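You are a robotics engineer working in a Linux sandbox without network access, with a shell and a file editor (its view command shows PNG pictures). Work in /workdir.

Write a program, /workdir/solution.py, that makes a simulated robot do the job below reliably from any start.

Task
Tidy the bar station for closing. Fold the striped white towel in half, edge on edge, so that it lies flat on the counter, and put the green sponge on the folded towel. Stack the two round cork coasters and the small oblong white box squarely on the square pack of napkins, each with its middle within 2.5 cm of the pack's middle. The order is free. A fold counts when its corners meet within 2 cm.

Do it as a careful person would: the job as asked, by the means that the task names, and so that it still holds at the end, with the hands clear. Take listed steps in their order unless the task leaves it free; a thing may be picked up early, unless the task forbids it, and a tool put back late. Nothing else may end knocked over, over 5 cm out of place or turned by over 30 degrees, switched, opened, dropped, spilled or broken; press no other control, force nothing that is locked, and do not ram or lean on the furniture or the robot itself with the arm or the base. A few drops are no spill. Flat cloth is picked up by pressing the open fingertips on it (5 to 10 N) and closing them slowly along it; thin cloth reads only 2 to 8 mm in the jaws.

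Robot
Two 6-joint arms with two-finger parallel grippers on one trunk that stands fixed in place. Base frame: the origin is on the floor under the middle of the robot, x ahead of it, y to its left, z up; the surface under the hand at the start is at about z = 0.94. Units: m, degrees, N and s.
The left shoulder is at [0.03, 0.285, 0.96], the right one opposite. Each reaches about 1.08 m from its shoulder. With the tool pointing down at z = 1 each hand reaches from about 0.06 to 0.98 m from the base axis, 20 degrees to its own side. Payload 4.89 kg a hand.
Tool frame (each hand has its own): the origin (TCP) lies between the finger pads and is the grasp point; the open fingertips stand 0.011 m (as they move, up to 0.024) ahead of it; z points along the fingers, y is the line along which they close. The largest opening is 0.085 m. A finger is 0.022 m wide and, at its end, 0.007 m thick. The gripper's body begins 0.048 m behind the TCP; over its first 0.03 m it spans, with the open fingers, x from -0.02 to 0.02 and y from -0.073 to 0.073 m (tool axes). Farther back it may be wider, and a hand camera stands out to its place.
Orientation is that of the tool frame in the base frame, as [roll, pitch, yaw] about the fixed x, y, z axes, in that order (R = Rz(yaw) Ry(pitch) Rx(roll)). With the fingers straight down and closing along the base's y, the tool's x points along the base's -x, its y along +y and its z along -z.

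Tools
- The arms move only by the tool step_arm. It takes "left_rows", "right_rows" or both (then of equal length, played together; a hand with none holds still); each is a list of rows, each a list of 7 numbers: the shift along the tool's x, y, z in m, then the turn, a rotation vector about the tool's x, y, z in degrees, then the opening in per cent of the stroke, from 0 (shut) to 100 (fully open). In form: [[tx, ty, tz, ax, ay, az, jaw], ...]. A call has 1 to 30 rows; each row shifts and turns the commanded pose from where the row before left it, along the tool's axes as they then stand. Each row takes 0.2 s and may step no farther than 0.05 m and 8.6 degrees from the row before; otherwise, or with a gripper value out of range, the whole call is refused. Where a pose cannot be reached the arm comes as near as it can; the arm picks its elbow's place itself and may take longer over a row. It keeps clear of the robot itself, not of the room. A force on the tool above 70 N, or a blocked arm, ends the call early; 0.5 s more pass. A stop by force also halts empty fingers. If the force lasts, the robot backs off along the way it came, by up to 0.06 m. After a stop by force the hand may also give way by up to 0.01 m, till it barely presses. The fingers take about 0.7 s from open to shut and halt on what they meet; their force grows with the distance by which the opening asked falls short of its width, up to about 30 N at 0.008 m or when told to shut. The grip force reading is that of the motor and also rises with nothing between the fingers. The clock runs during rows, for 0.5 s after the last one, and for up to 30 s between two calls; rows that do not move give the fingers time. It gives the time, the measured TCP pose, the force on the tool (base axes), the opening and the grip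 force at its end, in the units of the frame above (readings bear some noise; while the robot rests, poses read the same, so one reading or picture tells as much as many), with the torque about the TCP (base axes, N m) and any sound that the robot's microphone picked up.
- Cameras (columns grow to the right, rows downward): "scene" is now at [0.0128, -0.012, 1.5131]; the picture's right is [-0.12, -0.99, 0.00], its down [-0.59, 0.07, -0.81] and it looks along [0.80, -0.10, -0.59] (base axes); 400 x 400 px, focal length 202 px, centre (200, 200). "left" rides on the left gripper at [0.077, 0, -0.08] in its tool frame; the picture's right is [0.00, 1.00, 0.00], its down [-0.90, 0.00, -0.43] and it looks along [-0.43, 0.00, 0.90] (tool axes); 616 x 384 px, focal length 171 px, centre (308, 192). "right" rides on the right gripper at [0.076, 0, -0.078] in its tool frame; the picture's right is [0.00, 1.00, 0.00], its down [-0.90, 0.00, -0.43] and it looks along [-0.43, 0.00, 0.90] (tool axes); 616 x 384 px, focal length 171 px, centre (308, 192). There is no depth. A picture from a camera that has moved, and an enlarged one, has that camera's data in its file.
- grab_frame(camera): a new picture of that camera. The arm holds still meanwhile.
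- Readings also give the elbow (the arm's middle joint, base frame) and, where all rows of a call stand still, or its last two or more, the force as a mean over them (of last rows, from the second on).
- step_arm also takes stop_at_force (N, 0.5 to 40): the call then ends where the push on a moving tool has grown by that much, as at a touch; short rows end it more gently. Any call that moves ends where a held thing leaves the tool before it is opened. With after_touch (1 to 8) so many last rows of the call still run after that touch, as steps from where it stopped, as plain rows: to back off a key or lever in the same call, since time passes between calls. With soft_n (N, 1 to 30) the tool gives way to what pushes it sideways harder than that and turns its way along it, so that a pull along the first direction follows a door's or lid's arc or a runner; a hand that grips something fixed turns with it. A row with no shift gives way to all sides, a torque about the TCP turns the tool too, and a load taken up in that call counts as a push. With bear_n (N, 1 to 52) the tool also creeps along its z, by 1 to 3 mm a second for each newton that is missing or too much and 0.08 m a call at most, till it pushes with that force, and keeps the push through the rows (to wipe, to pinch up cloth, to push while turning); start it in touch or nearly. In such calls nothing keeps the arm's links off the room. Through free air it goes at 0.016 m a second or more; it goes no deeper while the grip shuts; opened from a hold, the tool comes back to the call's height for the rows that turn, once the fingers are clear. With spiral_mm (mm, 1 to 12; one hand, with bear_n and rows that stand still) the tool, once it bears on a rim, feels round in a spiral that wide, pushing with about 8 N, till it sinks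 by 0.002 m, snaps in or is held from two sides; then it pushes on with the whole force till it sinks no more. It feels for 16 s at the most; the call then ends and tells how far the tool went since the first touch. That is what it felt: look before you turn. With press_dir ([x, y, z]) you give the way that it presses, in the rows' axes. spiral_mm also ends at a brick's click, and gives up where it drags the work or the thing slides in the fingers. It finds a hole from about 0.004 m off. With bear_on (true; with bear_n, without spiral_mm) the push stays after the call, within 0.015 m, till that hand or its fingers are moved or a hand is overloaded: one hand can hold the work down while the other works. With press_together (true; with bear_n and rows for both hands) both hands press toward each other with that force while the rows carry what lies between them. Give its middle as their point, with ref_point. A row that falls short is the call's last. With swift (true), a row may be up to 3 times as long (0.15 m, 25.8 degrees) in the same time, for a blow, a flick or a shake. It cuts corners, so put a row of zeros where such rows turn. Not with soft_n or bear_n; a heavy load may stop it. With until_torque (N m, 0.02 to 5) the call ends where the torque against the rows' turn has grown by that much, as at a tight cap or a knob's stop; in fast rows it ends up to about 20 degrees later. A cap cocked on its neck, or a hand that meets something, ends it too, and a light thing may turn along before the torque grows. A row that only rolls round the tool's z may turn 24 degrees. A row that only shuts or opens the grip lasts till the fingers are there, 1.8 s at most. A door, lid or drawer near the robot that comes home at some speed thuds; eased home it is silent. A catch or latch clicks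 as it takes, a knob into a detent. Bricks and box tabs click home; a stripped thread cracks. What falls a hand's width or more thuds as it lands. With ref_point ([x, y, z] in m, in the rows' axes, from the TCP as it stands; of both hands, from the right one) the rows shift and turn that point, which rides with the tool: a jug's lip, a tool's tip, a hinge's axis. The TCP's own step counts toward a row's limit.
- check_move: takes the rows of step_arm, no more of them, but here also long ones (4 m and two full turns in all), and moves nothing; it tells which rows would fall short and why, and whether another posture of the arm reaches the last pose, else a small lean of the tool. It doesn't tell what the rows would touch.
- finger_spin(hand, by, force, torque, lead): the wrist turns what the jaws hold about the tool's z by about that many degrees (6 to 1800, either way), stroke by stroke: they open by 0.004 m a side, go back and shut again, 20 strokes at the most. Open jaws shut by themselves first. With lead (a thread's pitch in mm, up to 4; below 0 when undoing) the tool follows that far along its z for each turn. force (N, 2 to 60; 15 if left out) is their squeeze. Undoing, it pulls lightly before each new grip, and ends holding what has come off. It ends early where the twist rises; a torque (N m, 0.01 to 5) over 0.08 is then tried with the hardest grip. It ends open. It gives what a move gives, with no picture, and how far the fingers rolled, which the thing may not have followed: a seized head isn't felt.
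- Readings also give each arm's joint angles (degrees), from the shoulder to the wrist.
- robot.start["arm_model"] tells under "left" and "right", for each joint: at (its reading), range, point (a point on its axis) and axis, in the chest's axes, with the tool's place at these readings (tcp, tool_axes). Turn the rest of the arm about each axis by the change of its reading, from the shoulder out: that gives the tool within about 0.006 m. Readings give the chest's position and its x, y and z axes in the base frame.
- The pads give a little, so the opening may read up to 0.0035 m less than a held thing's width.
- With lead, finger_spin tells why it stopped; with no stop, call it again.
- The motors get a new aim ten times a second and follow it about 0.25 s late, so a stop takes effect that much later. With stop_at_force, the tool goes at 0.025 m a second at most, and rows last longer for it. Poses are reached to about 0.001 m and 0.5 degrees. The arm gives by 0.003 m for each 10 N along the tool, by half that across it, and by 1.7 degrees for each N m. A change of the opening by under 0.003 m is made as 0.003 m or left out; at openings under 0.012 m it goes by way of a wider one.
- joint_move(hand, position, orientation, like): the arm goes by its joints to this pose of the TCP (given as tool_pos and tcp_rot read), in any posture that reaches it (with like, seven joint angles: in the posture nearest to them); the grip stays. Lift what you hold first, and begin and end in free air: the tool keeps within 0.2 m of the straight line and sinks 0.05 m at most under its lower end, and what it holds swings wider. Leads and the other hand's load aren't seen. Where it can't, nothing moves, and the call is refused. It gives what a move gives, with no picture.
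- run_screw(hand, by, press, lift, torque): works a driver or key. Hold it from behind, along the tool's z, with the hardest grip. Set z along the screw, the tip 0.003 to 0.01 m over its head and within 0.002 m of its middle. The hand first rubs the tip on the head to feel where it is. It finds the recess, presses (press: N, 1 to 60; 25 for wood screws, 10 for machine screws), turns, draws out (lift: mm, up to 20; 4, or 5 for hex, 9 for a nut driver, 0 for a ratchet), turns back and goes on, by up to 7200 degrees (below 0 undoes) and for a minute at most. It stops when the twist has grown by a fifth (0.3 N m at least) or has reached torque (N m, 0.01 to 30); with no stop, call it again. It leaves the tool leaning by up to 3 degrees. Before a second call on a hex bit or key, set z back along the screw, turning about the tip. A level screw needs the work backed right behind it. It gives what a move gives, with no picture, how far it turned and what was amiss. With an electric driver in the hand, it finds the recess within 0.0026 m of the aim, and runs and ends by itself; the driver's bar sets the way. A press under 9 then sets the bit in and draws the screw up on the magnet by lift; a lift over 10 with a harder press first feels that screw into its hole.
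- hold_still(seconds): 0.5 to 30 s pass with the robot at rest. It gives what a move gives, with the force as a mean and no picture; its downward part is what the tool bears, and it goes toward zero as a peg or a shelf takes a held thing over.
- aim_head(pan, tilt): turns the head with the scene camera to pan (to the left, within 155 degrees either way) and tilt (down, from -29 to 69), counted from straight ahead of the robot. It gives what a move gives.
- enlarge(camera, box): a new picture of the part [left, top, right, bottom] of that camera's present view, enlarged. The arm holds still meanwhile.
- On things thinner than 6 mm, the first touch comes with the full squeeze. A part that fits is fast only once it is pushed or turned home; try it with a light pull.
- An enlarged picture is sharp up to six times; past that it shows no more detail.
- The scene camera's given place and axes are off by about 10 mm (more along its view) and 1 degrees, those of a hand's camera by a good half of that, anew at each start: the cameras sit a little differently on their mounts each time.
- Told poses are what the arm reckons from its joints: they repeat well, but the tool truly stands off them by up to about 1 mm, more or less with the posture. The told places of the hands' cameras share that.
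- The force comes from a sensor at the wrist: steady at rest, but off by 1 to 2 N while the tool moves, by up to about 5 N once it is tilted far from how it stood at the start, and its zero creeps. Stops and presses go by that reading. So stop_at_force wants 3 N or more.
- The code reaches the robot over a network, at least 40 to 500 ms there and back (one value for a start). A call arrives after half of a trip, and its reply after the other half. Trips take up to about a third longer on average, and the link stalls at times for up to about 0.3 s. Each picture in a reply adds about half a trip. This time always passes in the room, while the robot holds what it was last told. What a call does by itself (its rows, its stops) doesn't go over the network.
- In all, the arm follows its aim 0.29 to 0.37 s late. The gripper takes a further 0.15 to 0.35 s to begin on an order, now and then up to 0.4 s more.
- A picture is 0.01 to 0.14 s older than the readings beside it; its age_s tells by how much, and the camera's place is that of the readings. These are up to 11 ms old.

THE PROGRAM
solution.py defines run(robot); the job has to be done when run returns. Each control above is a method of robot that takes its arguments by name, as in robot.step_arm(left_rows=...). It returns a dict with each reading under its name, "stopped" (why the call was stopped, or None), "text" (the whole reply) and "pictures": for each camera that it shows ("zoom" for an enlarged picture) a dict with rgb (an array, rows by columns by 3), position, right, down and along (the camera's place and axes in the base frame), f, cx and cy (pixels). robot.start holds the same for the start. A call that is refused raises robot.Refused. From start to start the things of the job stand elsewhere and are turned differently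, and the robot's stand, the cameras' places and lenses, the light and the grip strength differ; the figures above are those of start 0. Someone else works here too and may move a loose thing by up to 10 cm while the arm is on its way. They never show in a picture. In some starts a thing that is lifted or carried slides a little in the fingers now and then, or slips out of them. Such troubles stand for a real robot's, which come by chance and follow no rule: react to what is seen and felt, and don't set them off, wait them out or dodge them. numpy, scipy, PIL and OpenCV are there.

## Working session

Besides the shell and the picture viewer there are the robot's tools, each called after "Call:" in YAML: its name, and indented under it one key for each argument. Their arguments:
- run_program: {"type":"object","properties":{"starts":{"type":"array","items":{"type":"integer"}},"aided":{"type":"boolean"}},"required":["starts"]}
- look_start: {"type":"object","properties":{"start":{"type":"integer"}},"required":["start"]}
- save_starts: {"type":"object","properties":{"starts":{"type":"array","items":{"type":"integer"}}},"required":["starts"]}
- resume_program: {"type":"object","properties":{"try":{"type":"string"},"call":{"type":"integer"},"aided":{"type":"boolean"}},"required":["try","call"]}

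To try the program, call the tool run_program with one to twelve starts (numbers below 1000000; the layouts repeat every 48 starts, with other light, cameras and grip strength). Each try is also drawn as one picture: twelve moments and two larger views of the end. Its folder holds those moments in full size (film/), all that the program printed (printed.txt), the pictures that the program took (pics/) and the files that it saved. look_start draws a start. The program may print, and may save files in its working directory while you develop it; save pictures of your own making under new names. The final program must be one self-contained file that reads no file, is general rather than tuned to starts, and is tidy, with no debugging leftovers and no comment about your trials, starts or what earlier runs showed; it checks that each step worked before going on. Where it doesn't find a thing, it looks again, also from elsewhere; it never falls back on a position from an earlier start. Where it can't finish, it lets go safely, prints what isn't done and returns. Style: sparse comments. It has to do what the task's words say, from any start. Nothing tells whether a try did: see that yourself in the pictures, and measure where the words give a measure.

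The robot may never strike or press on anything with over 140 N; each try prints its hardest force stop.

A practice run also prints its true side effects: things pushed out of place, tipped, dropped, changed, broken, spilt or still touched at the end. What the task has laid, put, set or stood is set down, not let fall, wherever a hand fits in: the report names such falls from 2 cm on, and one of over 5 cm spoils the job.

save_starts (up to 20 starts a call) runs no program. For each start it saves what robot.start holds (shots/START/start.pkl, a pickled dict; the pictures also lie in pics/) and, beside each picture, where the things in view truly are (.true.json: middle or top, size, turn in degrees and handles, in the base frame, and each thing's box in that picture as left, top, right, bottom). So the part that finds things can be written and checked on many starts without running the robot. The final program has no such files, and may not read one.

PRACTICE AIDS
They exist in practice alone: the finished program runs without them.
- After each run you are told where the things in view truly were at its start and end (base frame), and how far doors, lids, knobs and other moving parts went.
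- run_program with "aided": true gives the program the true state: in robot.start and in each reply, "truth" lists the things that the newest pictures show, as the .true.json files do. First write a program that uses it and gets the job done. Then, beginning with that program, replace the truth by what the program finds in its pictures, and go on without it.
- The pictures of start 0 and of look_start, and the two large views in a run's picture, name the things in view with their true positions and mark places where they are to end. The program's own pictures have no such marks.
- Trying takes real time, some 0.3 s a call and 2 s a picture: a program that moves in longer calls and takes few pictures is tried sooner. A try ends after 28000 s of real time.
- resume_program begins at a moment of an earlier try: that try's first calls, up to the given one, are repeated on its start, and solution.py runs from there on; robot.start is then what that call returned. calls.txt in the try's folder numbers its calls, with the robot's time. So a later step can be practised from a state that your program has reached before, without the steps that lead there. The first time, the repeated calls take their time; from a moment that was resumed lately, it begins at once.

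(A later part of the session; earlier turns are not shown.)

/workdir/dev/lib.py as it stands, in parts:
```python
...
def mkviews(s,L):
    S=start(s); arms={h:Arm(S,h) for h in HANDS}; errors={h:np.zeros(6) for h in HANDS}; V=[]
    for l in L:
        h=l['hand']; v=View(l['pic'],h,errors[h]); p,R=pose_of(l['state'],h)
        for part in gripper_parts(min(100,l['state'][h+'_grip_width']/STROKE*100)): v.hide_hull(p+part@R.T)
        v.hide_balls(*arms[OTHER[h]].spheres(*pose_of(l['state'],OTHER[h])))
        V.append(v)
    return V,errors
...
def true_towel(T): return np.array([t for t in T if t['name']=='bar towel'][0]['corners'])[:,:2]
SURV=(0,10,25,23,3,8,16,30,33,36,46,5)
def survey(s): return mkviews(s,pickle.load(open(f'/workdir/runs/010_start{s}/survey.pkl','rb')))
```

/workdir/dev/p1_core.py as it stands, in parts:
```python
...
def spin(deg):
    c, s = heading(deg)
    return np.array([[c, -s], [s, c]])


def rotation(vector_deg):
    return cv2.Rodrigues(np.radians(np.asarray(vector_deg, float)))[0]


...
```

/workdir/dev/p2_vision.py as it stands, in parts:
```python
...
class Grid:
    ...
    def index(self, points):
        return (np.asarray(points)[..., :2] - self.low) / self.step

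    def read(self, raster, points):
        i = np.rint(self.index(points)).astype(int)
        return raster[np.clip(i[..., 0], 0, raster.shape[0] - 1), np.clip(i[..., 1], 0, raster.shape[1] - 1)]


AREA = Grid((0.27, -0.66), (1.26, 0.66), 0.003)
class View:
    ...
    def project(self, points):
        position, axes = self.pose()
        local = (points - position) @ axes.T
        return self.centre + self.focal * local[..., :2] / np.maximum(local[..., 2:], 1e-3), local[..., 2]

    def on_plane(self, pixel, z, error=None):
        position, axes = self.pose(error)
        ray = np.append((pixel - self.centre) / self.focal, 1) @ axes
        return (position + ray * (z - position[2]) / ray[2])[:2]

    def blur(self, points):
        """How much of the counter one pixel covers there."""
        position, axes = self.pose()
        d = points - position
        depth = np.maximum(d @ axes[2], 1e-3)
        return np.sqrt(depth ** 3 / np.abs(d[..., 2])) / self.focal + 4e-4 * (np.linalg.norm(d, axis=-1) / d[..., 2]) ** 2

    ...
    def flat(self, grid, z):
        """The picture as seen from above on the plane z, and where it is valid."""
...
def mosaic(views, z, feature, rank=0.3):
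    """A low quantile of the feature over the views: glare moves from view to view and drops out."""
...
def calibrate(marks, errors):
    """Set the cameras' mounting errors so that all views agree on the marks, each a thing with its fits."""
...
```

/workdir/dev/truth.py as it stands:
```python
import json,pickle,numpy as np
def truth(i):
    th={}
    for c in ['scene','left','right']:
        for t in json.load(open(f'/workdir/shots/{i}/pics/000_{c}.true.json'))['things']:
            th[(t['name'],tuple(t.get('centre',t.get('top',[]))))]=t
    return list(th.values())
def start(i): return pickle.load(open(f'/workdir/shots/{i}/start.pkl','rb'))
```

```bash
cd /workdir; cat dev/p2_vision.py; cat dev/lib.py; cat dev/t3.py
```

```text
# ---------------------------------------------------------------- vision

class Grid:
    """A raster over the counter whose first index runs along x."""

    def __init__(self, low, high, step):
        self.low, self.step = np.array(low, float), step
        self.xy = np.stack(np.meshgrid(*(np.arange(a, b, step) for a, b in zip(low, high)), indexing="ij"), axis=-1)

    def index(self, points):
        return (np.asarray(points)[..., :2] - self.low) / self.step

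    def read(self, raster, points):
        i = np.rint(self.index(points)).astype(int)
        return raster[np.clip(i[..., 0], 0, raster.shape[0] - 1), np.clip(i[..., 1], 0, raster.shape[1] - 1)]


AREA = Grid((0.27, -0.66), (1.26, 0.66), 0.003)


class View:
    """One picture of a hand camera. `error` is that camera's mounting error, shared among its pictures."""

    def __init__(self, picture, hand, error):
        self.hand, self.error = hand, error
        self.told = np.array(picture["position"]), np.array([picture[k] for k in ("right", "down", "along")])
        self.focal, self.centre = picture["f"], np.array([picture["cx"], picture["cy"]]) - 0.5
        rgb = picture["rgb"].astype(np.float32)
        grey = rgb.mean(axis=2)
        neutral = (grey > 50) & (grey < 230) & (np.ptp(rgb, axis=2) < 0.25 * grey)
        if neutral.sum() > 500:
            rgb /= np.median(rgb[neutral] / grey[neutral, None], axis=0)
        self.rgb = rgb
        self.clear = np.ones(grey.shape, np.uint8)
        self.clear[[0, 1, -2, -1]] = self.clear[:, [0, 1, -2, -1]] = 0

    def pose(self, error=None):
        error = self.error if error is None else error
        return self.told[0] + error[:3] @ self.told[1], rotation(error[3:]) @ self.told[1]

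    def project(self, points):
        position, axes = self.pose()
        local = (points - position) @ axes.T
        return self.centre + self.focal * local[..., :2] / np.maximum(local[..., 2:], 1e-3), local[..., 2]

    def on_plane(self, pixel, z, error=None):
        position, axes = self.pose(error)
        ray = np.append((pixel - self.centre) / self.focal, 1) @ axes
        return (position + ray * (z - position[2]) / ray[2])[:2]

    def blur(self, points):
        """How much of the counter one pixel covers there."""
        position, axes = self.pose()
        d = points - position
        depth = np.maximum(d @ axes[2], 1e-3)
        return np.sqrt(depth ** 3 / np.abs(d[..., 2])) / self.focal + 4e-4 * (np.linalg.norm(d, axis=-1) / d[..., 2]) ** 2

    def hide_hull(self, corners):
        pixels = np.clip(self.project(corners)[0], -3000, 3000).astype(np.int32)
        hull = cv2.convexHull(pixels)
        cv2.fillConvexPoly(self.clear, hull, 0)
        cv2.polylines(self.clear, [hull], True, 0, 17)

    def hide_balls(self, centres, radii):
        pixels, depths = self.project(centres)
        for pixel, depth, radius in zip(pixels, depths, radii):
            if depth > 0.05:
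                stretch = np.hypot(1, norm(pixel - self.centre) / self.focal)
                cv2.circle(self.clear, tuple(map(int, pixel)), int(1.1 * stretch * self.focal * radius / depth), 0, -1)

    def flat(self, grid, z):
        """The picture as seen from above on the plane z, and where it is valid."""
        points = np.dstack([grid.xy, np.full(grid.xy.shape[:2], z)])
        pixels, depth = self.project(points)
        pixels = np.clip(pixels, -10, 3000).astype(np.float32)
        d = self.pose()[0] - points
        valid = (cv2.remap(self.clear, pixels, None, cv2.INTER_NEAREST) > 0) & (depth > 0.02)
        valid &= d[..., 2] > 0.4 * np.linalg.norm(d, axis=-1)
        return cv2.remap(self.rgb, pixels, None, cv2.INTER_LINEAR, borderMode=cv2.BORDER_REPLICATE), valid


def likeness(kind, rgb):
    """How much each pixel's colour is that of the kind of thing, from 0 to about 1."""
    r, g, b = np.moveaxis(rgb, -1, 0)
    total = r + g + b + 30
    if kind == "coaster":
        return np.clip((r - b) / total / 0.14, 0, 1) * np.clip((g / (r + 1) - 0.58) / 0.1, 0, 1) * np.clip(total / 250, 0, 1)
    if kind == "sponge":
        return np.clip((g - np.maximum(r, b)) / total / 0.11, 0, 1)
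    return np.minimum(np.minimum(r, g), b) / 200


def mosaic(views, z, feature, rank=0.3):
    """A low quantile of the feature over the views: glare moves from view to view and drops out."""
    layers = []
    for view in views:
        rgb, valid = view.flat(AREA, z)
        layers.append(np.where(valid, feature(rgb), np.inf))
    layers = np.sort(layers, axis=0)
    count = np.isfinite(layers).sum(axis=0)
    picked = np.take_along_axis(layers, (rank * np.maximum(count - 1, 0) + 0.5).astype(int)[None], axis=0)[0]
    return np.where(count > 0, picked, 0).astype(np.float32), count


def turns(kind):
    return {"coaster": [0], "pack": range(0, 90, 10)}.get(kind, range(0, 180, 10))


def candidates(views, kind, foot, allowed):
    """Places where a patch of the thing's shape and colour stands out, best first."""
    image, count = mosaic(views, foot + SIZE[kind][2], lambda rgb: likeness(kind, rgb))
    image = cv2.GaussianBlur(image, (0, 0), 1)
    near = Grid((-0.081, -0.081), (0.082, 0.082), AREA.step).xy
    scores = []
    for yaw in turns(kind):
        outside = Thing(kind, np.zeros(2), yaw).outside(near)
        inner, ring = (outside < -0.003) & (outside > -0.016), (outside > 0.003) & (outside < 0.018)
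        sectors = np.rint(np.degrees(np.arctan2(near[..., 1], near[..., 0])) / 90 - yaw / 90) % 4
        steps = [cv2.filter2D(image, -1, (inner & q) / (inner & q).sum() - (ring & q) / (ring & q).sum())
                 for q in (sectors == k for k in range(4))]
        scores.append(np.mean(steps, axis=0) + np.min(steps, axis=0))
    best, which = np.max(scores, axis=0), np.argmax(scores, axis=0)
    best[(count == 0) | ~allowed] = 0
    peaks = np.argwhere((best == ndimage.maximum_filter(best, 13)) & (best > 0.12))
    peaks = sorted(map(tuple, peaks), key=lambda i: -best[i])[:5]
    return [Thing(kind, AREA.xy[i], turns(kind)[which[i]], foot) for i in peaks]


def fit(view, thing, reach, covers=()):
    """Fit the thing's outline in one view; gives the fitted thing and how well its edges show, or None."""
    white = thing.kind not in ("coaster", "sponge")
    camera = view.pose()[0]
    margin = norm(SIZE[thing.kind][:2]) * 0.75 + reach + 0.05
    grid = Grid(thing.xy - margin, thing.xy + margin, 0.001)
    rgb, valid = view.flat(grid, thing.top)
    if not grid.read(ndimage.maximum_filter(valid[::4, ::4], 25).repeat(4, 0).repeat(4, 1), thing.xy):
        return None
    for cover in covers:
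        for z in (cover.foot, cover.top):
            valid &= cover.outside(camera[:2] + (grid.xy - camera[:2]) * (camera[2] - z) / (camera[2] - thing.top)) > 0.003
    image = cv2.GaussianBlur(likeness(thing.kind, rgb), (0, 0), 1.2)
    span = int(reach / grid.step)
    shifts = np.moveaxis(np.mgrid[-span:span + 1, -span:span + 1], 0, -1)[:, :, None] * grid.step
    tries = [0] if thing.kind == "coaster" else np.arange(-3, 4) * (4 if reach > 0.008 or thing.kind == "corner" else 1.5)
    scores = []
    for turn in tries:
        points, normals = replace(thing, yaw=thing.yaw + turn).outline()
        if not white:
            facing = ((camera[:2] - points) * normals).sum(axis=1) > 0
            points[facing] += (camera[:2] - points[facing]) * (thing.top - thing.foot) / (camera[2] - thing.foot)
        inner, outer = (points + shifts + side * 0.002 * normals for side in (-1, 1))
        seen = grid.read(valid, inner) & grid.read(valid, outer)
        step = grid.read(image, inner) - grid.read(image, outer)
        edge = np.abs(step) / (np.abs(step) + 0.15) * np.where(step > 0, 1, 0.6 * white)
        if white:
            deep = grid.read(image, points + shifts - 0.005 * normals)
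            uneven = np.abs(deep - np.median(deep, axis=-1, keepdims=True))
            edge = edge - 0.7 * uneven / (uneven + 0.4)
        share = seen.mean(axis=-1)
        needed = 0.25 if covers else 0.9 if thing.kind == "corner" else 0.7
        scores.append(np.where(share >= needed, (edge * seen).mean(axis=-1) / np.maximum(share, 0.01), -1))
    scores = np.array(scores)
    k, i, j = np.unravel_index(scores.argmax(), scores.shape)
    if scores[k, i, j] < 0 or scores[k, max(i - 1, 0):i + 2, max(j - 1, 0):j + 2].min() == -1:
        return None
    weight = np.maximum(scores - 0.95 * scores[k, i, j], 0)
    k_mean, i_mean, j_mean = ndimage.center_of_mass(weight)
    moved = replace(thing, xy=thing.xy + (np.array([i_mean, j_mean]) - span) * grid.step,
                    yaw=thing.yaw + np.interp(k_mean, range(len(tries)), tries))
    return moved, float(scores[k, i, j])


def refine(views, thing, reach=0.014, covers=()):
    """Agree the thing's place among the views; gives it, its support and the single fits."""
    fits = [(view, *found) for view in views if (found := fit(view, thing, reach, covers))]
    if not fits:
        return thing, 0.0, []
    xy, yaw = np.array([f[1].xy for f in fits]), np.array([f[1].yaw for f in fits])
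    score = np.array([f[2] for f in fits]) + 1e-6
    sharp = np.array([1 / (f[0].blur(at(thing.xy, thing.top)) + 0.001) for f in fits])
    weight = score ** 3 * sharp ** 2
    agree = 1 / (1 + (np.linalg.norm(xy[:, None] - xy, axis=-1) / (0.6 * reach)) ** 4)
    weight *= agree[np.argmax(agree @ weight)]
    thing = replace(thing, xy=np.average(xy, axis=0, weights=weight), yaw=np.average(yaw, weights=weight))
    return thing, float(np.average(score, weights=sharp * (0.1 + score))), fits


def calibrate(marks, errors):
    """Set the cameras' mounting errors so that all views agree on the marks, each a thing with its fits."""
    sights = [(k, view, view.project(at(found.xy, found.top))[0], found.top, score ** 2 / view.blur(at(found.xy, found.top)))
              for k, (_, fits) in enumerate(marks) for view, found, score in fits if score > 0.3]
    spread = np.tile([0.004, 0.004, 0.004, 0.5, 0.5, 0.5], 2)

    def misfit(x):
        error, places = dict(zip(HANDS, (x[:12] * spread).reshape(2, 6))), x[12:].reshape(-1, 2) / 100
        return np.concatenate([x[:12]] + [3 * weight * (view.on_plane(pixel, z, error[view.hand]) - places[k])
                                          for k, view, pixel, z, weight in sights])

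    x = np.concatenate([np.concatenate([errors[h] for h in HANDS]) / spread] + [thing.xy * 100 for thing, _ in marks])
    x = optimize.least_squares(misfit, x, loss="soft_l1", max_nfev=25).x
    for hand, error in zip(HANDS, (x[:12] * spread).reshape(2, 6)):
        errors[hand][:] = error
import pickle,glob,json,warnings,time
for f in ('p1_core','p2_vision'): exec(compile(open(f'/workdir/dev/{f}.py').read(),f'/workdir/dev/{f}.py','exec'))
from truth import truth,start
np.set_printoptions(precision=4,suppress=True,linewidth=170)
NAMES={'coaster':'coaster','napkin pack':'pack','cocktail pick box':'box','sponge':'sponge'}
def pose_of(st,h): return np.array(st[h+'_tool_pos']),Rotation.from_euler('xyz',st[h+'_tcp_rot'],degrees=True).as_matrix()
def mkviews(s,L):
    S=start(s); arms={h:Arm(S,h) for h in HANDS}; errors={h:np.zeros(6) for h in HANDS}; V=[]
    for l in L:
        h=l['hand']; v=View(l['pic'],h,errors[h]); p,R=pose_of(l['state'],h)
        for part in gripper_parts(min(100,l['state'][h+'_grip_width']/STROKE*100)): v.hide_hull(p+part@R.T)
        v.hide_balls(*arms[OTHER[h]].spheres(*pose_of(l['state'],OTHER[h])))
        V.append(v)
    return V,errors
def true_things(T):
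    out=[]
    for t in T:
        if t['name'] in NAMES:
            k=NAMES[t['name']]
            if k=='sponge':
                c=np.array(t['corners'])[:,:2]; e=max(c[1]-c[0],c[2]-c[1],key=norm); yaw=bearing(e)
            else: yaw=t['yaw']+(90 if k=='box' else 0)
            out.append(Thing(k,np.array(t['centre'][:2]),yaw))
    return out
def true_towel(T): return np.array([t for t in T if t['name']=='bar towel'][0]['corners'])[:,:2]
SURV=(0,10,25,23,3,8,16,30,33,36,46,5)
def survey(s): return mkviews(s,pickle.load(open(f'/workdir/runs/010_start{s}/survey.pkl','rb')))
from lib import *
ims=[]
for s in SURV:
    V,err=survey(s); T=true_things(truth(s)); t0=time.time()
    if s==23: T.append(Thing('sponge',np.array([1.03,0.385])))
    o=f'{s}: '
    for kind in('coaster','sponge','pack','box'):
        o+=kind[:3]+'['
        for c in candidates(V,kind,COUNTER,np.ones(AREA.xy.shape[:2],bool)):
            c,sc,f=refine(V,c)
            d=min(norm(t.xy-c.xy) for t in T if t.kind==kind)
            o+=(f'*{sc:.2f}({d*1000:.0f}) ' if d<0.02 else f'{sc:.2f} ')
        o+='] '
    print(o,round(time.time()-t0))
    if s in(30,8):
        for v in V[1:4:2]: ims.append(np.where(v.clear[...,None]>0,v.rgb,v.rgb*0.7+[60,0,0]))
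cv2.imwrite('../m1.png',np.vstack([np.hstack(ims[:2]),np.hstack(ims[2:])])[...,::-1].clip(0,255).astype('u1'))
```

```bash
cd /workdir; cat dev/base.py; cat dev/e6.py; cat dev/truth.py; cat dev/mont.py; nproc; free -g
```

```text
import numpy as np, time, json, pickle
from scipy.spatial.transform import Rotation as Rot
np.set_printoptions(precision=4, suppress=True, linewidth=160)
Z = np.array([0, 0, 1.0])
def unit(v):
    v = np.asarray(v, float); return v / np.linalg.norm(v)
def rotv(axis, deg):
    return Rot.from_rotvec(unit(axis) * np.radians(deg)).as_matrix()
def down(yaw=0, tilt=0, tdir=0):
    """fingers down; camera side faces yaw+180; fingers lean by tilt toward tdir"""
    R = rotv(Z, yaw) @ np.diag([-1.0, 1, -1])
    t = np.radians(tdir)
    return rotv([np.sin(t), -np.cos(t), 0], tilt) @ R
class Bot:
    def __init__(s, robot):
        s.r = robot; s.last = robot.start
        s.jaw = {h: 100*min(1,s.last[h+'_grip_width']/0.085) for h in ('left','right')}
    def pose(s, h):
        return np.array(s.last[h + '_tool_pos']), Rot.from_euler('xyz', s.last[h + '_tcp_rot'], degrees=True).as_matrix()
    def call(s, name, **k):
        t=time.time()
        o = getattr(s.r, name)(**k)
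        if 'left_tool_pos' in o: s.last = o
        s.dt=time.time()-t
        return o
    def rows(s, h, path):
        p, R = s.pose(h); out = []
        for q, Q, j in path:
            out.append([*(R.T @ (q - p)), *np.degrees(Rot.from_matrix(R.T @ Q).as_rotvec()), j])
            p, R = q, Q
        s.jaw[h] = path[-1][2]
        return [[float(x) for x in r] for r in out]
    def move(s, step=0.045, turn=8, n=None, hold=0, **kw):
        goals = {h: kw.pop(h) for h in ('left', 'right') if h in kw}
        full = {}; m = 1
        for h, g in goals.items():
            p, R = s.pose(h); g = list(g) + [None] * (3 - len(g))
            q = p if g[0] is None else np.array(g[0], float); Q = R if g[1] is None else g[1]; j = s.jaw[h] if g[2] is None else g[2]
            w = Rot.from_matrix(R.T @ Q).as_rotvec()
            m = max(m, int(np.ceil(np.linalg.norm(q - p) / step)), int(np.ceil(np.degrees(np.linalg.norm(w)) / turn)))
            full[h] = (p, R, s.jaw[h], q, w, j)
        m = max(m, n or 1)
        paths = {h: [(p + (q - p) * t, R @ Rot.from_rotvec(w * t).as_matrix(), j0 + (j - j0) * t) for t in list(np.arange(1, m + 1) / m)+[1]*hold] for h, (p, R, j0, q, w, j) in full.items()}
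        return s.play(paths, **kw)
    def play(s, paths, **kw):
        rows = {h: s.rows(h, P) for h, P in paths.items()}
        m = len(next(iter(rows.values())))
        for i in range(0, m, 30):
            o = s.call('step_arm', **{h + '_rows': r[i:i + 30] for h, r in rows.items()}, **kw)
            if o['stopped']: break
        return o
    def show(s, tag, *hs):
        o = s.last
        for h in hs:
            print(f"[{o['time']:.1f} {s.dt:.1f}s] {tag} {h} p={o[h+'_tool_pos']} r={o[h+'_tcp_rot']} F={o[h+'_force']} T={o[h+'_wrist_torque']} w={o[h+'_grip_width']} g={o[h+'_grasp_force']} stop={(o['stopped'] or '')[:90]}")
def things(o, name):
    return [t for t in o['truth'] if t['name'] == name]
def run(robot):
    b = Bot(robot)
    log=[]
    for (x,y,z),yaw,lean in (((0.50,0.22,1.22),0,0),((0.60,0.24,1.22),-90,0),((0.70,0.20,1.20),0,20),((0.82,0.18,1.13),0,32),((0.62,0.16,1.18),75,0)):
        o=b.move(left=([x,y,z],down(yaw,lean,0),100),right=([x,-y,z],down(-yaw,lean,0),100),hold=1)
        if o['stopped']: print(o['stopped'])
        for h in('left','right'):
            p=b.call('grab_frame',camera=h)['pictures'][h]
            log.append(dict(hand=h,pic=p,state={k:v for k,v in o.items() if k not in('pictures',)}))
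    pickle.dump(log,open('survey.pkl','wb'))
import json,pickle,numpy as np
def truth(i):
    th={}
    for c in ['scene','left','right']:
        for t in json.load(open(f'/workdir/shots/{i}/pics/000_{c}.true.json'))['things']:
            th[(t['name'],tuple(t.get('centre',t.get('top',[]))))]=t
    return list(th.values())
def start(i): return pickle.load(open(f'/workdir/shots/{i}/start.pkl','rb'))
import sys
from PIL import Image, ImageDraw
out=sys.argv[1]; cols=int(sys.argv[2]); sc=float(sys.argv[3]); fs=sys.argv[4:]
ims=[Image.open(f).convert('RGB') for f in fs]
ims=[i.resize((int(i.width*sc),int(i.height*sc)),Image.LANCZOS) for i in ims]
w=max(i.width for i in ims); h=max(i.height for i in ims)
W=Image.new('RGB',(w*cols,h*((len(ims)+cols-1)//cols)))
for k,im in enumerate(ims):
    ImageDraw.Draw(im).text((3,3),fs[k].split('/')[-1],fill=(255,255,0)); W.paste(im,(w*(k%cols),h*(k//cols)))
W.save(out)
2
               total        used        free      shared  buff/cache   available
Mem:               3           0           3           0           0           3
Swap:              0           0           0
```

View /workdir/start0/pics/000_scene.png

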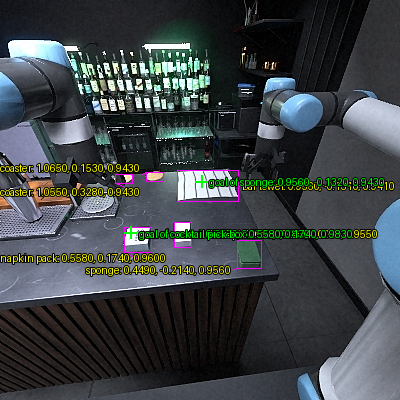

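```bash
cd /workdir; cat dev/e5.py; cat dev/e4.py; cat dev/others.py; ls runs/010_start5 runs/010_start5/pics; python3 -c "
import sys; sys.path.insert(0,'dev')
from truth import *
for t in truth(5): print(t)
"
```

```text
def find(b,name,near,cam):
    o=b.call('grab_frame', camera=cam); t=sorted(things(o,name),key=lambda t:np.linalg.norm(np.array(t['centre'][:2])-near[:2]))
    return t[0] if t else None
def tipdrag(b,h,pt,R,d,F,name,jaw=0):
    p=np.array(pt)-R@[0,0,0.0237]
    b.move(**{h:(p+[0,0,0.1],R,jaw)}); b.move(**{h:(p+[0,0,0.02],R,jaw)})
    b.move(**{h:(p-[0,0,0.02],R)},step=0.003,stop_at_force=3)
    q=b.pose(h)[0]; dn=[float(x) for x in R.T@-Z]
    o=b.move(**{h:(q+d,R)},step=0.01,bear_n=F,press_dir=dn); print(name,'drag',np.array(o[h+'_tool_pos'])-q,o[h+'_force'],o['stopped'])
    b.move(**{h:(b.pose(h)[0]+[0,0,0.1],R)})
    t=find(b,name,pt+d,h); print('  ',pt,t and (t['centre'],t.get('yaw'),t.get('corners')))
def towel(b,tag):
    o=b.call('grab_frame', camera='scene'); t=things(o,'bar towel')
    print(tag,[ (x['own_corners'],x['top_z'],x['lies_open']) for x in t])
def run(robot):
    b = Bot(robot)
    t=things(robot.start,'bar towel')[0]; K=np.array(t['corners'])[:,:2]
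    if t['centre'][0]<0.8:
        tipdrag(b,'left',np.array([0.98,0.157,0.972]),down(-16,25,-16),np.array([-0.12,0.03,0]),4,'sponge')
        b.move(left=([0.5,0.3,1.2],down(0)))
        tipdrag(b,'right',np.array([0.995,-0.06,0.97]),down(20,35,20),np.array([-0.12,0.04,0]),4,'cocktail pick box')
        return
    b.move(left=([0.6,0.1,1.2],down(0)))
    tipdrag(b,'left',np.array([1.035,0.16,0.946]),down(-15,38,-15),np.array([-0.15,0.0,0]),5,'coaster')
    fr,fl,nl,nr=K
    P={'left':(nl+fl)/2-[0,0.03],'right':(nr+fr)/2+[0,0.03]}
    R={'left':down(-50,27,-50),'right':down(50,12,50)}
    b.move(**{h:([*P[h],1.05]-R[h]@[0,0,0.0237],R[h],50) for h in P})
    for h in P:
        b.move(**{h:([*P[h],0.955]-R[h]@[0,0,0.0237],R[h])})
        b.move(**{h:([*P[h],0.93]-R[h]@[0,0,0.0237],R[h])},step=0.003,stop_at_force=4)
    b.move(**{h:(None,None,None) for h in P},n=3,bear_n=7); b.show('bear',*P)
    b.move(**{h:(None,None,0) for h in P},n=6,hold=1,bear_n=7); b.show('shut',*P); towel(b,'pinched')
    R={'left':down(-85,15,-85),'right':down(85,10,85)}
    mv=lambda dx,z: b.move(**{h:([P[h][0]+dx,P[h][1],z]-R[h]@[0,0,0.0237],R[h]) for h in P},step=0.015)
    R0={h:b.pose(h)[1] for h in P}; R,R1=R0,R
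    mv(-0.0,1.0); towel(b,'half'); R=R1; mv(-0.09,1.11); towel(b,'up'); b.call('grab_frame',camera='left')
    mv(-0.09,1.09);mv(-0.1,1.066); mv(-0.15,1.006); mv(-0.23,0.948); towel(b,'down')
    b.move(**{h:(None,None,30) for h in P},n=4)
    b.move(**{h:(b.pose(h)[0]+[0,0,0.15],R[h]) for h in P},step=0.02); towel(b,'end')
    b.call('grab_frame',camera='left')
def co(b):
    o=b.call('grab_frame', camera='scene'); t=sorted(things(o,'coaster'),key=lambda t:-t['centre'][1])
    if len(t)<2:
        o=b.call('grab_frame', camera='right'); t=sorted(things(o,'coaster'),key=lambda t:-t['centre'][1])
    return t[0]
def run(robot):
    b = Bot(robot)
    c=np.array(co(b)['centre'])
    first=True
    for phi,psi,off in ((0,3,0),(35,0,0),(35,3,0),(35,3,0.005),(35,3,-0.005),(35,10,0)):
        u=np.array([0,1.,0]); F=rotv(u,-phi); R={};P={}
        for h,sg in(('left',1),('right',-1)):
            R[h]=F@down(-90*sg,psi,-90*sg)
            corners=[R[h]@[x,y,0.0237] for x in(-.011,.011) for y in(-.005,.005)]
            lead=R[h]@[-0.011,0,0.0237]; lead[0]-=0.005*np.cos(np.radians(phi))*(phi>0)
            P[h]=np.array([c[0]+off,c[1]+sg*0.058,0])-lead; P[h][2]=0.94-min(k[2] for k in corners)
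        b.move(**{h:(P[h]+[0,0,0.03],R[h],0) for h in P},hold=1)
        o=b.move(**{h:(P[h]+[0,0,0.001],R[h],0) for h in P},step=0.01,hold=1)
        o=b.move(**{h:(P[h]+[0,-sg*0.008,0.001],R[h],0) for h,sg in(('left',1),('right',-1))},n=3)
        o=b.call('step_arm',left_rows=[[0,0,0,0,0,0,0]]*6,right_rows=[[0,0,0,0,0,0,0]]*6,bear_n=6,press_together=True)
        print(phi,psi,off,'press',o['left_force'],o['right_force'],np.array(o['left_tool_pos'])-P['left'],np.array(o['right_tool_pos'])-P['right'],o['stopped'])
        k=dict(bear_n=6,press_together=True)
        o=b.move(**{h:(b.pose(h)[0]+[0,0,0.05],R[h]) for h in P},n=6,**k); t=co(b); print(' lift',t['centre'],t['tilt'],o['stopped'])
        d=0.2 if first else 0.1; first=False
        o=b.move(**{h:(b.pose(h)[0]+[d,0,0],R[h]) for h in P},n=10,**k)
        o=b.move(**{h:(b.pose(h)[0]+[-0.1,0,0],R[h]) for h in P},n=10,**k); t=co(b); print(' carry',t['centre'],t['tilt'],o['stopped'])
        o=b.move(**{h:(b.pose(h)[0]+[0,0,-0.049],R[h]) for h in P},n=8,**k)
        o=b.move(**{h:(b.pose(h)[0]+[0,sg*0.01,0],R[h],0) for h,sg in(('left',1),('right',-1))},n=3)
        o=b.move(**{h:(b.pose(h)[0]+[0,0,0.04],R[h],0) for h in P})
        t=co(b); c=np.array(t['centre']); print(' put',c)
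from truth import *
seen={}
for i in range(48):
    T=truth(i); tw=[t for t in T if t['name']=='bar towel'][0]
    k=np.array(tw['corners']); e=k[1]-k[0]; a=np.arctan2(e[1],e[0])+np.pi/2
    R=np.array([[np.cos(a),np.sin(a)],[-np.sin(a),np.cos(a)]])
    for t in T:
        c=np.array(t.get('centre',t.get('top')))
        seen.setdefault(t['name'],[]).append([*(R@(c[:2]-tw['centre'][:2])),c[2]])
        if len(seen[t['name']])==1: print({k:v for k,v in t.items() if k not in('box','own_corners','corners')})
for n,v in seen.items():
    v=np.array(v); print(n,len(v),v.min(0).round(3),v.max(0).round(3))
runs/010_start5:
calls.txt
film
film.png
pics
printed.txt
solution.py
survey.pkl

runs/010_start5/pics:
000_left.json
000_left.png
000_right.json
000_right.png
000_scene.json
000_scene.png
002_left.json
002_left.png
003_right.json
003_right.png
006_left.json
006_left.png
007_right.json
007_right.png
009_left.json
009_left.png
011_right.json
011_right.png
013_left.json
013_left.png
014_right.json
014_right.png
017_left.json
017_left.png
018_right.json
018_right.png
{'name': 'bar towel', 'centre': [0.544, 0.231, 0.941], 'corners': [[0.408, 0.383, 0.941], [0.406, 0.082, 0.943], [0.69, 0.073, 0.941], [0.692, 0.375, 0.941]], 'top_z': 0.943, 'own_corners': [[0.69, 0.073, 0.941], [0.692, 0.375, 0.941], [0.408, 0.383, 0.941], [0.406, 0.082, 0.943]], 'lies_open': 1.0, 'box': [413, 67, 616, 236]}
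{'name': 'mixing counter', 'top': [0.76, -0.6, 0.94], 'size': [1.96, 0.7], 'yaw': 90.0}
{'name': 'coaster', 'centre': [0.442, -0.037, 0.943], 'size': [0.1, 0.1, 0.006], 'yaw': 159.0, 'tilt': 0, 'foot_top_z': [0.94, 0.946], 'box': [349, 59, 419, 136]}
{'name': 'napkin pack', 'centre': [0.738, -0.127, 0.96], 'size': [0.085, 0.085, 0.04], 'yaw': -166.0, 'tilt': 0, 'foot_top_z': [0.94, 0.98], 'box': [292, 234, 341, 282]}
{'name': 'coaster', 'centre': [0.542, -0.199, 0.943], 'size': [0.1, 0.1, 0.006], 'yaw': 67.0, 'tilt': 0, 'foot_top_z': [0.94, 0.946], 'box': [249, 135, 307, 192]}
{'name': 'cocktail pick box', 'centre': [1.021, -0.06, 0.955], 'size': [0.06, 0.1, 0.03], 'yaw': 90.0, 'tilt': 0, 'foot_top_z': [0.94, 0.97], 'box': [326, 315, 351, 348]}
{'name': 'sponge', 'centre': [0.99, 0.157, 0.956], 'corners': [[0.955, 0.198, 0.943], [0.966, 0.109, 0.957], [1.025, 0.116, 0.943], [1.014, 0.205, 0.943]], 'top_z': 0.972, 'box': [397, 317, 404, 335]}
{'name': 'rinser plate', 'centre': [0.695, -0.288, 0.963], 'handles': [[0.729, -0.248, 0.965]], 'moves': 'slides', 'axis': [0.0, 0.0, -1.0], 'now': -0.0, 'shut_open': [0.0, 0.006], 'box': [201, 212, 272, 268]}
{'name': 'ice block', 'centre': [0.64, -0.508, 1.01], 'size': [0.075, 0.061, 0.061], 'yaw': 85.0, 'tilt': 0, 'foot_top_z': [0.98, 1.041], 'box': [20, 208, 129, 265]}
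{'name': 'small shaker tin', 'centre': [0.775, -0.525, 1.183], 'size': [0.082, 0.08, 0.128], 'yaw': 90.0, 'tilt': 0, 'foot_top_z': [1.119, 1.247], 'box': [0, 372, 36, 384]}
```

```bash
cd /workdir/dev; cat > t4.py <<'E'
from lib import *
ims=[]
for s in (0,10,23,3,30,5):
    V,err=survey(s)
    ch=[mosaic(V,COUNTER+0.002,lambda rgb:rgb[...,k])[0] for k in range(3)]
    im=np.dstack(ch)[::-1,::-1]
    ims.append(im)
cv2.imwrite('../m1.png',np.vstack([np.hstack(ims[:3]),np.hstack(ims[3:])])[...,::-1].clip(0,255).astype('u1'))
E
time python3 t4.py
```

```text
real	0m4.537s
user	0m4.617s
sys	0m0.293s
```

View /workdir/m1.png

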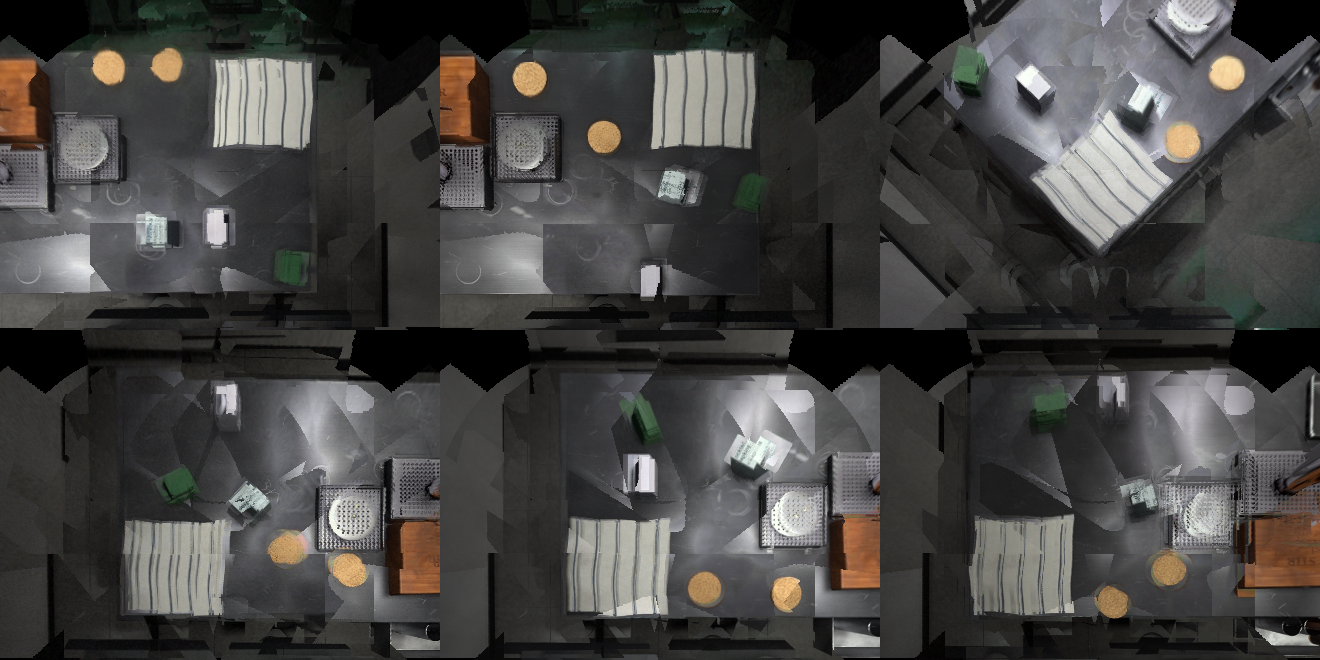

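```bash
cd /workdir/dev; cat > t5.py <<'E'
from lib import *
for s in SURV:
    L=pickle.load(open(f'/workdir/runs/010_start{s}/survey.pkl','rb')); V,err=mkviews(s,L)
    K=true_towel(truth(s)); m=np.zeros(AREA.xy.shape[:2],'u1'); cv2.fillConvexPoly(m,np.rint(AREA.index(K))[:,::-1].astype('i4'),1)
    inn=ndimage.binary_erosion(m,iterations=6); c=[t for t in truth(s) if t['name']=='mixing counter'][0]
    loc=(AREA.xy-c['top'][:2])@spin(c['yaw']); cnt=(abs(loc)<np.array(c['size'])/2-0.02).all(-1)&~ndimage.binary_dilation(m,iterations=8)
    for h in HANDS:
        o=f'{s} {h[0]} '
        for v,l in zip(V,L):
            if v.hand!=h: continue
            v.rgb=l['pic']['rgb'].astype('f4'); rgb,ok=v.flat(AREA,COUNTER)
            for M in (inn&ok,cnt&ok):
                if M.sum()>300:
                    x=rgb[M]; t=x.sum(1)+1; o+=f'{np.median(t)/3:3.0f}/{np.median((x[:,0]-x[:,2])/t)*1000:+3.0f}/{np.median((x[:,1]-x[:,2])/t)*1000:+3.0f} '
                else: o+='     -      '
            o+='| '
        print(o)
E
time python3 t5.py
```

```text
0 l  79/ -7/-18  87/-27/-35 | 183/ +2/-10  68/-27/-36 | 188/ +3/ -9  83/-24/-34 | 183/ +3/-10  62/-22/-30 | 202/ +5/ -9 111/-26/-35 | 
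0 r 179/ +1/ -7  92/-30/-34 | 188/ +2/ -6 100/-30/-34 | 189/ +2/ -6  86/-29/-34 | 201/ +2/ -6  67/-29/-34 | 190/ +2/ -6  84/-30/-34 | 
10 l 178/+21/ +4  77/ -4/-20 | 165/+24/ +5  55/ -4/-20 | 164/+23/ +5  75/ -2/-19 | 166/+23/ +5  57/ -1/-19 | 169/+25/ +6 104/ -1/-19 | 
10 r 155/+26/ +7  77/ +2/-16 | 186/+27/ +8 102/ +2/-14 | 175/+28/ +8  78/ +2/-14 | 168/+28/ +8  56/ +1/-16 | 160/+28/ +8  67/ -1/-15 | 
25 l      -      101/-30/-21 | 217/ -3/ +0  77/-30/-22 | 218/ -2/ +2  96/-28/-20 | 220/ -2/ +1  77/-30/-19 | 217/ -1/ +2 134/-28/-20 | 
25 r 201/+13/ +4 104/-13/-19 | 182/+14/ +5 101/-13/-18 | 186/+13/ +5  85/-14/-18 | 185/+14/ +5  62/-15/-18 | 187/+14/ +5  84/-15/-19 | Traceback (most recent call last):
  File "/workdir/dev/t5.py", line 5, in <module>
    inn=ndimage.binary_erosion(m,iterations=6); c=[t for t in truth(s) if t['name']=='mixing counter'][0]
                                                  ~~~~~~~~~~~~~~~~~~~~~~~~~~~~~~~~~~~~~~~~~~~~~~~~~~~~^^^
IndexError: list index out of range

real	0m2.155s
user	0m2.091s
sys	0m0.192s
```

```bash
cd /workdir/dev; python3 - <<'E'
import re
s=open('p2_vision.py').read()
old=s[s.index('class View:'):s.index('    def project(self')]
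new='''class Camera:
    """What is learnt about a hand camera: its mounting error and its colour cast."""

    def __init__(self):
        self.error, self.tint = np.zeros(6), np.ones(3, np.float32)

    def balance(self, views):
        """Take the commonest colour of the counter as neutral."""
        rgb = np.vstack([image[valid] for image, valid in (view.flat(AREA, COUNTER) for view in views)])
        grey = rgb.mean(axis=1)
        plain = (grey > np.median(grey)) & (rgb.max(axis=1) < 240) & (np.ptp(rgb, axis=1) < 0.3 * grey)
        colours = rgb[plain] / grey[plain, None]
        tint = np.median(colours, axis=0)
        for _ in range(8):
            tint = np.average(colours, axis=0, weights=np.exp(-(((colours - tint) / 0.03) ** 2).sum(axis=1)))
        self.tint = self.tint * tint.astype(np.float32)


class View:
    """One picture of a hand camera."""

    def __init__(self, picture, camera):
        self.camera, self.rgb = camera, picture["rgb"].astype(np.float32)
        self.told = np.array(picture["position"]), np.array([picture[k] for k in ("right", "down", "along")])
        self.focal, self.centre = picture["f"], np.array([picture["cx"], picture["cy"]]) - 0.5
        self.clear = np.pad(np.ones(np.subtract(self.rgb.shape[:2], 4), np.uint8), 2)

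    def pose(self, error=None):
        error = self.camera.error if error is None else error
        return self.told[0] + error[:3] @ self.told[1], rotation(error[3:]) @ self.told[1]

'''
s=s.replace(old,new)
s=s.replace('return cv2.remap(self.rgb, pixels, None, cv2.INTER_LINEAR, borderMode=cv2.BORDER_REPLICATE), valid','return cv2.remap(self.rgb, pixels, None, cv2.INTER_LINEAR, borderMode=cv2.BORDER_REPLICATE) / self.camera.tint, valid')
old=s[s.index('def calibrate('):]
new='''def calibrate(marks, cameras):
    """Set the cameras' mounting errors so that all views agree on the marks, each a thing with its fits."""
    sights = [(k, view, view.project(at(found.xy, found.top))[0], found.top, score ** 2 / view.blur(at(found.xy, found.top)))
              for k, (_, fits) in enumerate(marks) for view, found, score in fits if score > 0.3]
    spread = np.tile([0.004, 0.004, 0.004, 0.5, 0.5, 0.5], 2)

    def misfit(x):
        errors, places = dict(zip(cameras, (x[:12] * spread).reshape(2, 6))), x[12:].reshape(-1, 2) / 100
        return np.concatenate([x[:12]] + [3 * weight * (view.on_plane(pixel, z, errors[view.camera]) - places[k])
                                          for k, view, pixel, z, weight in sights])

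    x = np.concatenate([np.concatenate([c.error for c in cameras]) / spread] + [thing.xy * 100 for thing, _ in marks])
    x = optimize.least_squares(misfit, x, loss="soft_l1", max_nfev=25).x
    for camera, error in zip(cameras, (x[:12] * spread).reshape(2, 6)):
        camera.error = error
'''
s=s.replace(old,new)
open('p2_vision.py','w').write(s)
s=open('lib.py').read()
s=s.replace("errors={h:np.zeros(6) for h in HANDS}","errors={h:Camera() for h in HANDS}").replace("View(l['pic'],h,errors[h])","View(l['pic'],errors[h])").replace("    return V,errors","    for c in errors.values(): c.balance([v for v in V if v.camera is c])\n    return V,errors")
open('lib.py','w').write(s)
E
cat > t4.py <<'E'
from lib import *
ims=[]
def warm(rgb):
    rgb=cv2.GaussianBlur(rgb,(0,0),0.8); return ((rgb[...,0]+rgb[...,1])/2-rgb[...,2])
for s in SURV:
    V,err=survey(s); print(s,[c.tint for c in err.values()])
    im=mosaic(V,COUNTER+0.002,warm,0.5)[0][::-1,::-1]
    ims.append(cv2.resize(im*10+50,None,fx=0.75,fy=0.75))
cv2.imwrite('../m1.png',np.vstack([np.hstack(ims[k:k+4]) for k in(0,4,8)]).clip(0,255).astype('u1'))
E
time python3 t4.py
```

```text
0 [array([0.9832, 0.9539, 1.0628], dtype=float32), array([0.9742, 0.9617, 1.0635], dtype=float32)]
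10 [array([1.0162, 0.9654, 1.0184], dtype=float32), array([1.0197, 0.9686, 1.0117], dtype=float32)]
25 [array([0.9665, 0.985 , 1.0485], dtype=float32), array([0.9922, 0.9766, 1.0311], dtype=float32)]
23 [array([0.977 , 0.9672, 1.0558], dtype=float32), array([0.987 , 0.9624, 1.0505], dtype=float32)]
3 [array([1.0233, 0.9737, 1.0029], dtype=float32), array([0.9673, 0.9688, 1.0638], dtype=float32)]
8 [array([0.9947, 0.9662, 1.039 ], dtype=float32), array([0.9745, 0.9721, 1.0534], dtype=float32)]
16 [array([0.9936, 0.955 , 1.051 ], dtype=float32), array([0.9612, 0.9634, 1.0754], dtype=float32)]
30 [array([0.9882, 0.9698, 1.042 ], dtype=float32), array([1.002 , 0.9681, 1.0299], dtype=float32)]
33 [array([1.0136, 0.9786, 1.0078], dtype=float32), array([0.9994, 0.9693, 1.0312], dtype=float32)]
36 [array([0.978 , 0.9863, 1.0356], dtype=float32), array([1.0035, 0.9776, 1.019 ], dtype=float32)]
46 [array([0.9654, 0.9629, 1.0714], dtype=float32), array([1.0025, 0.9465, 1.051 ], dtype=float32)]
5 [array([1.0144, 0.9636, 1.0218], dtype=float32), array([1.0316, 0.9624, 1.006 ], dtype=float32)]
real	0m5.301s
user	0m5.356s
sys	0m0.424s
```

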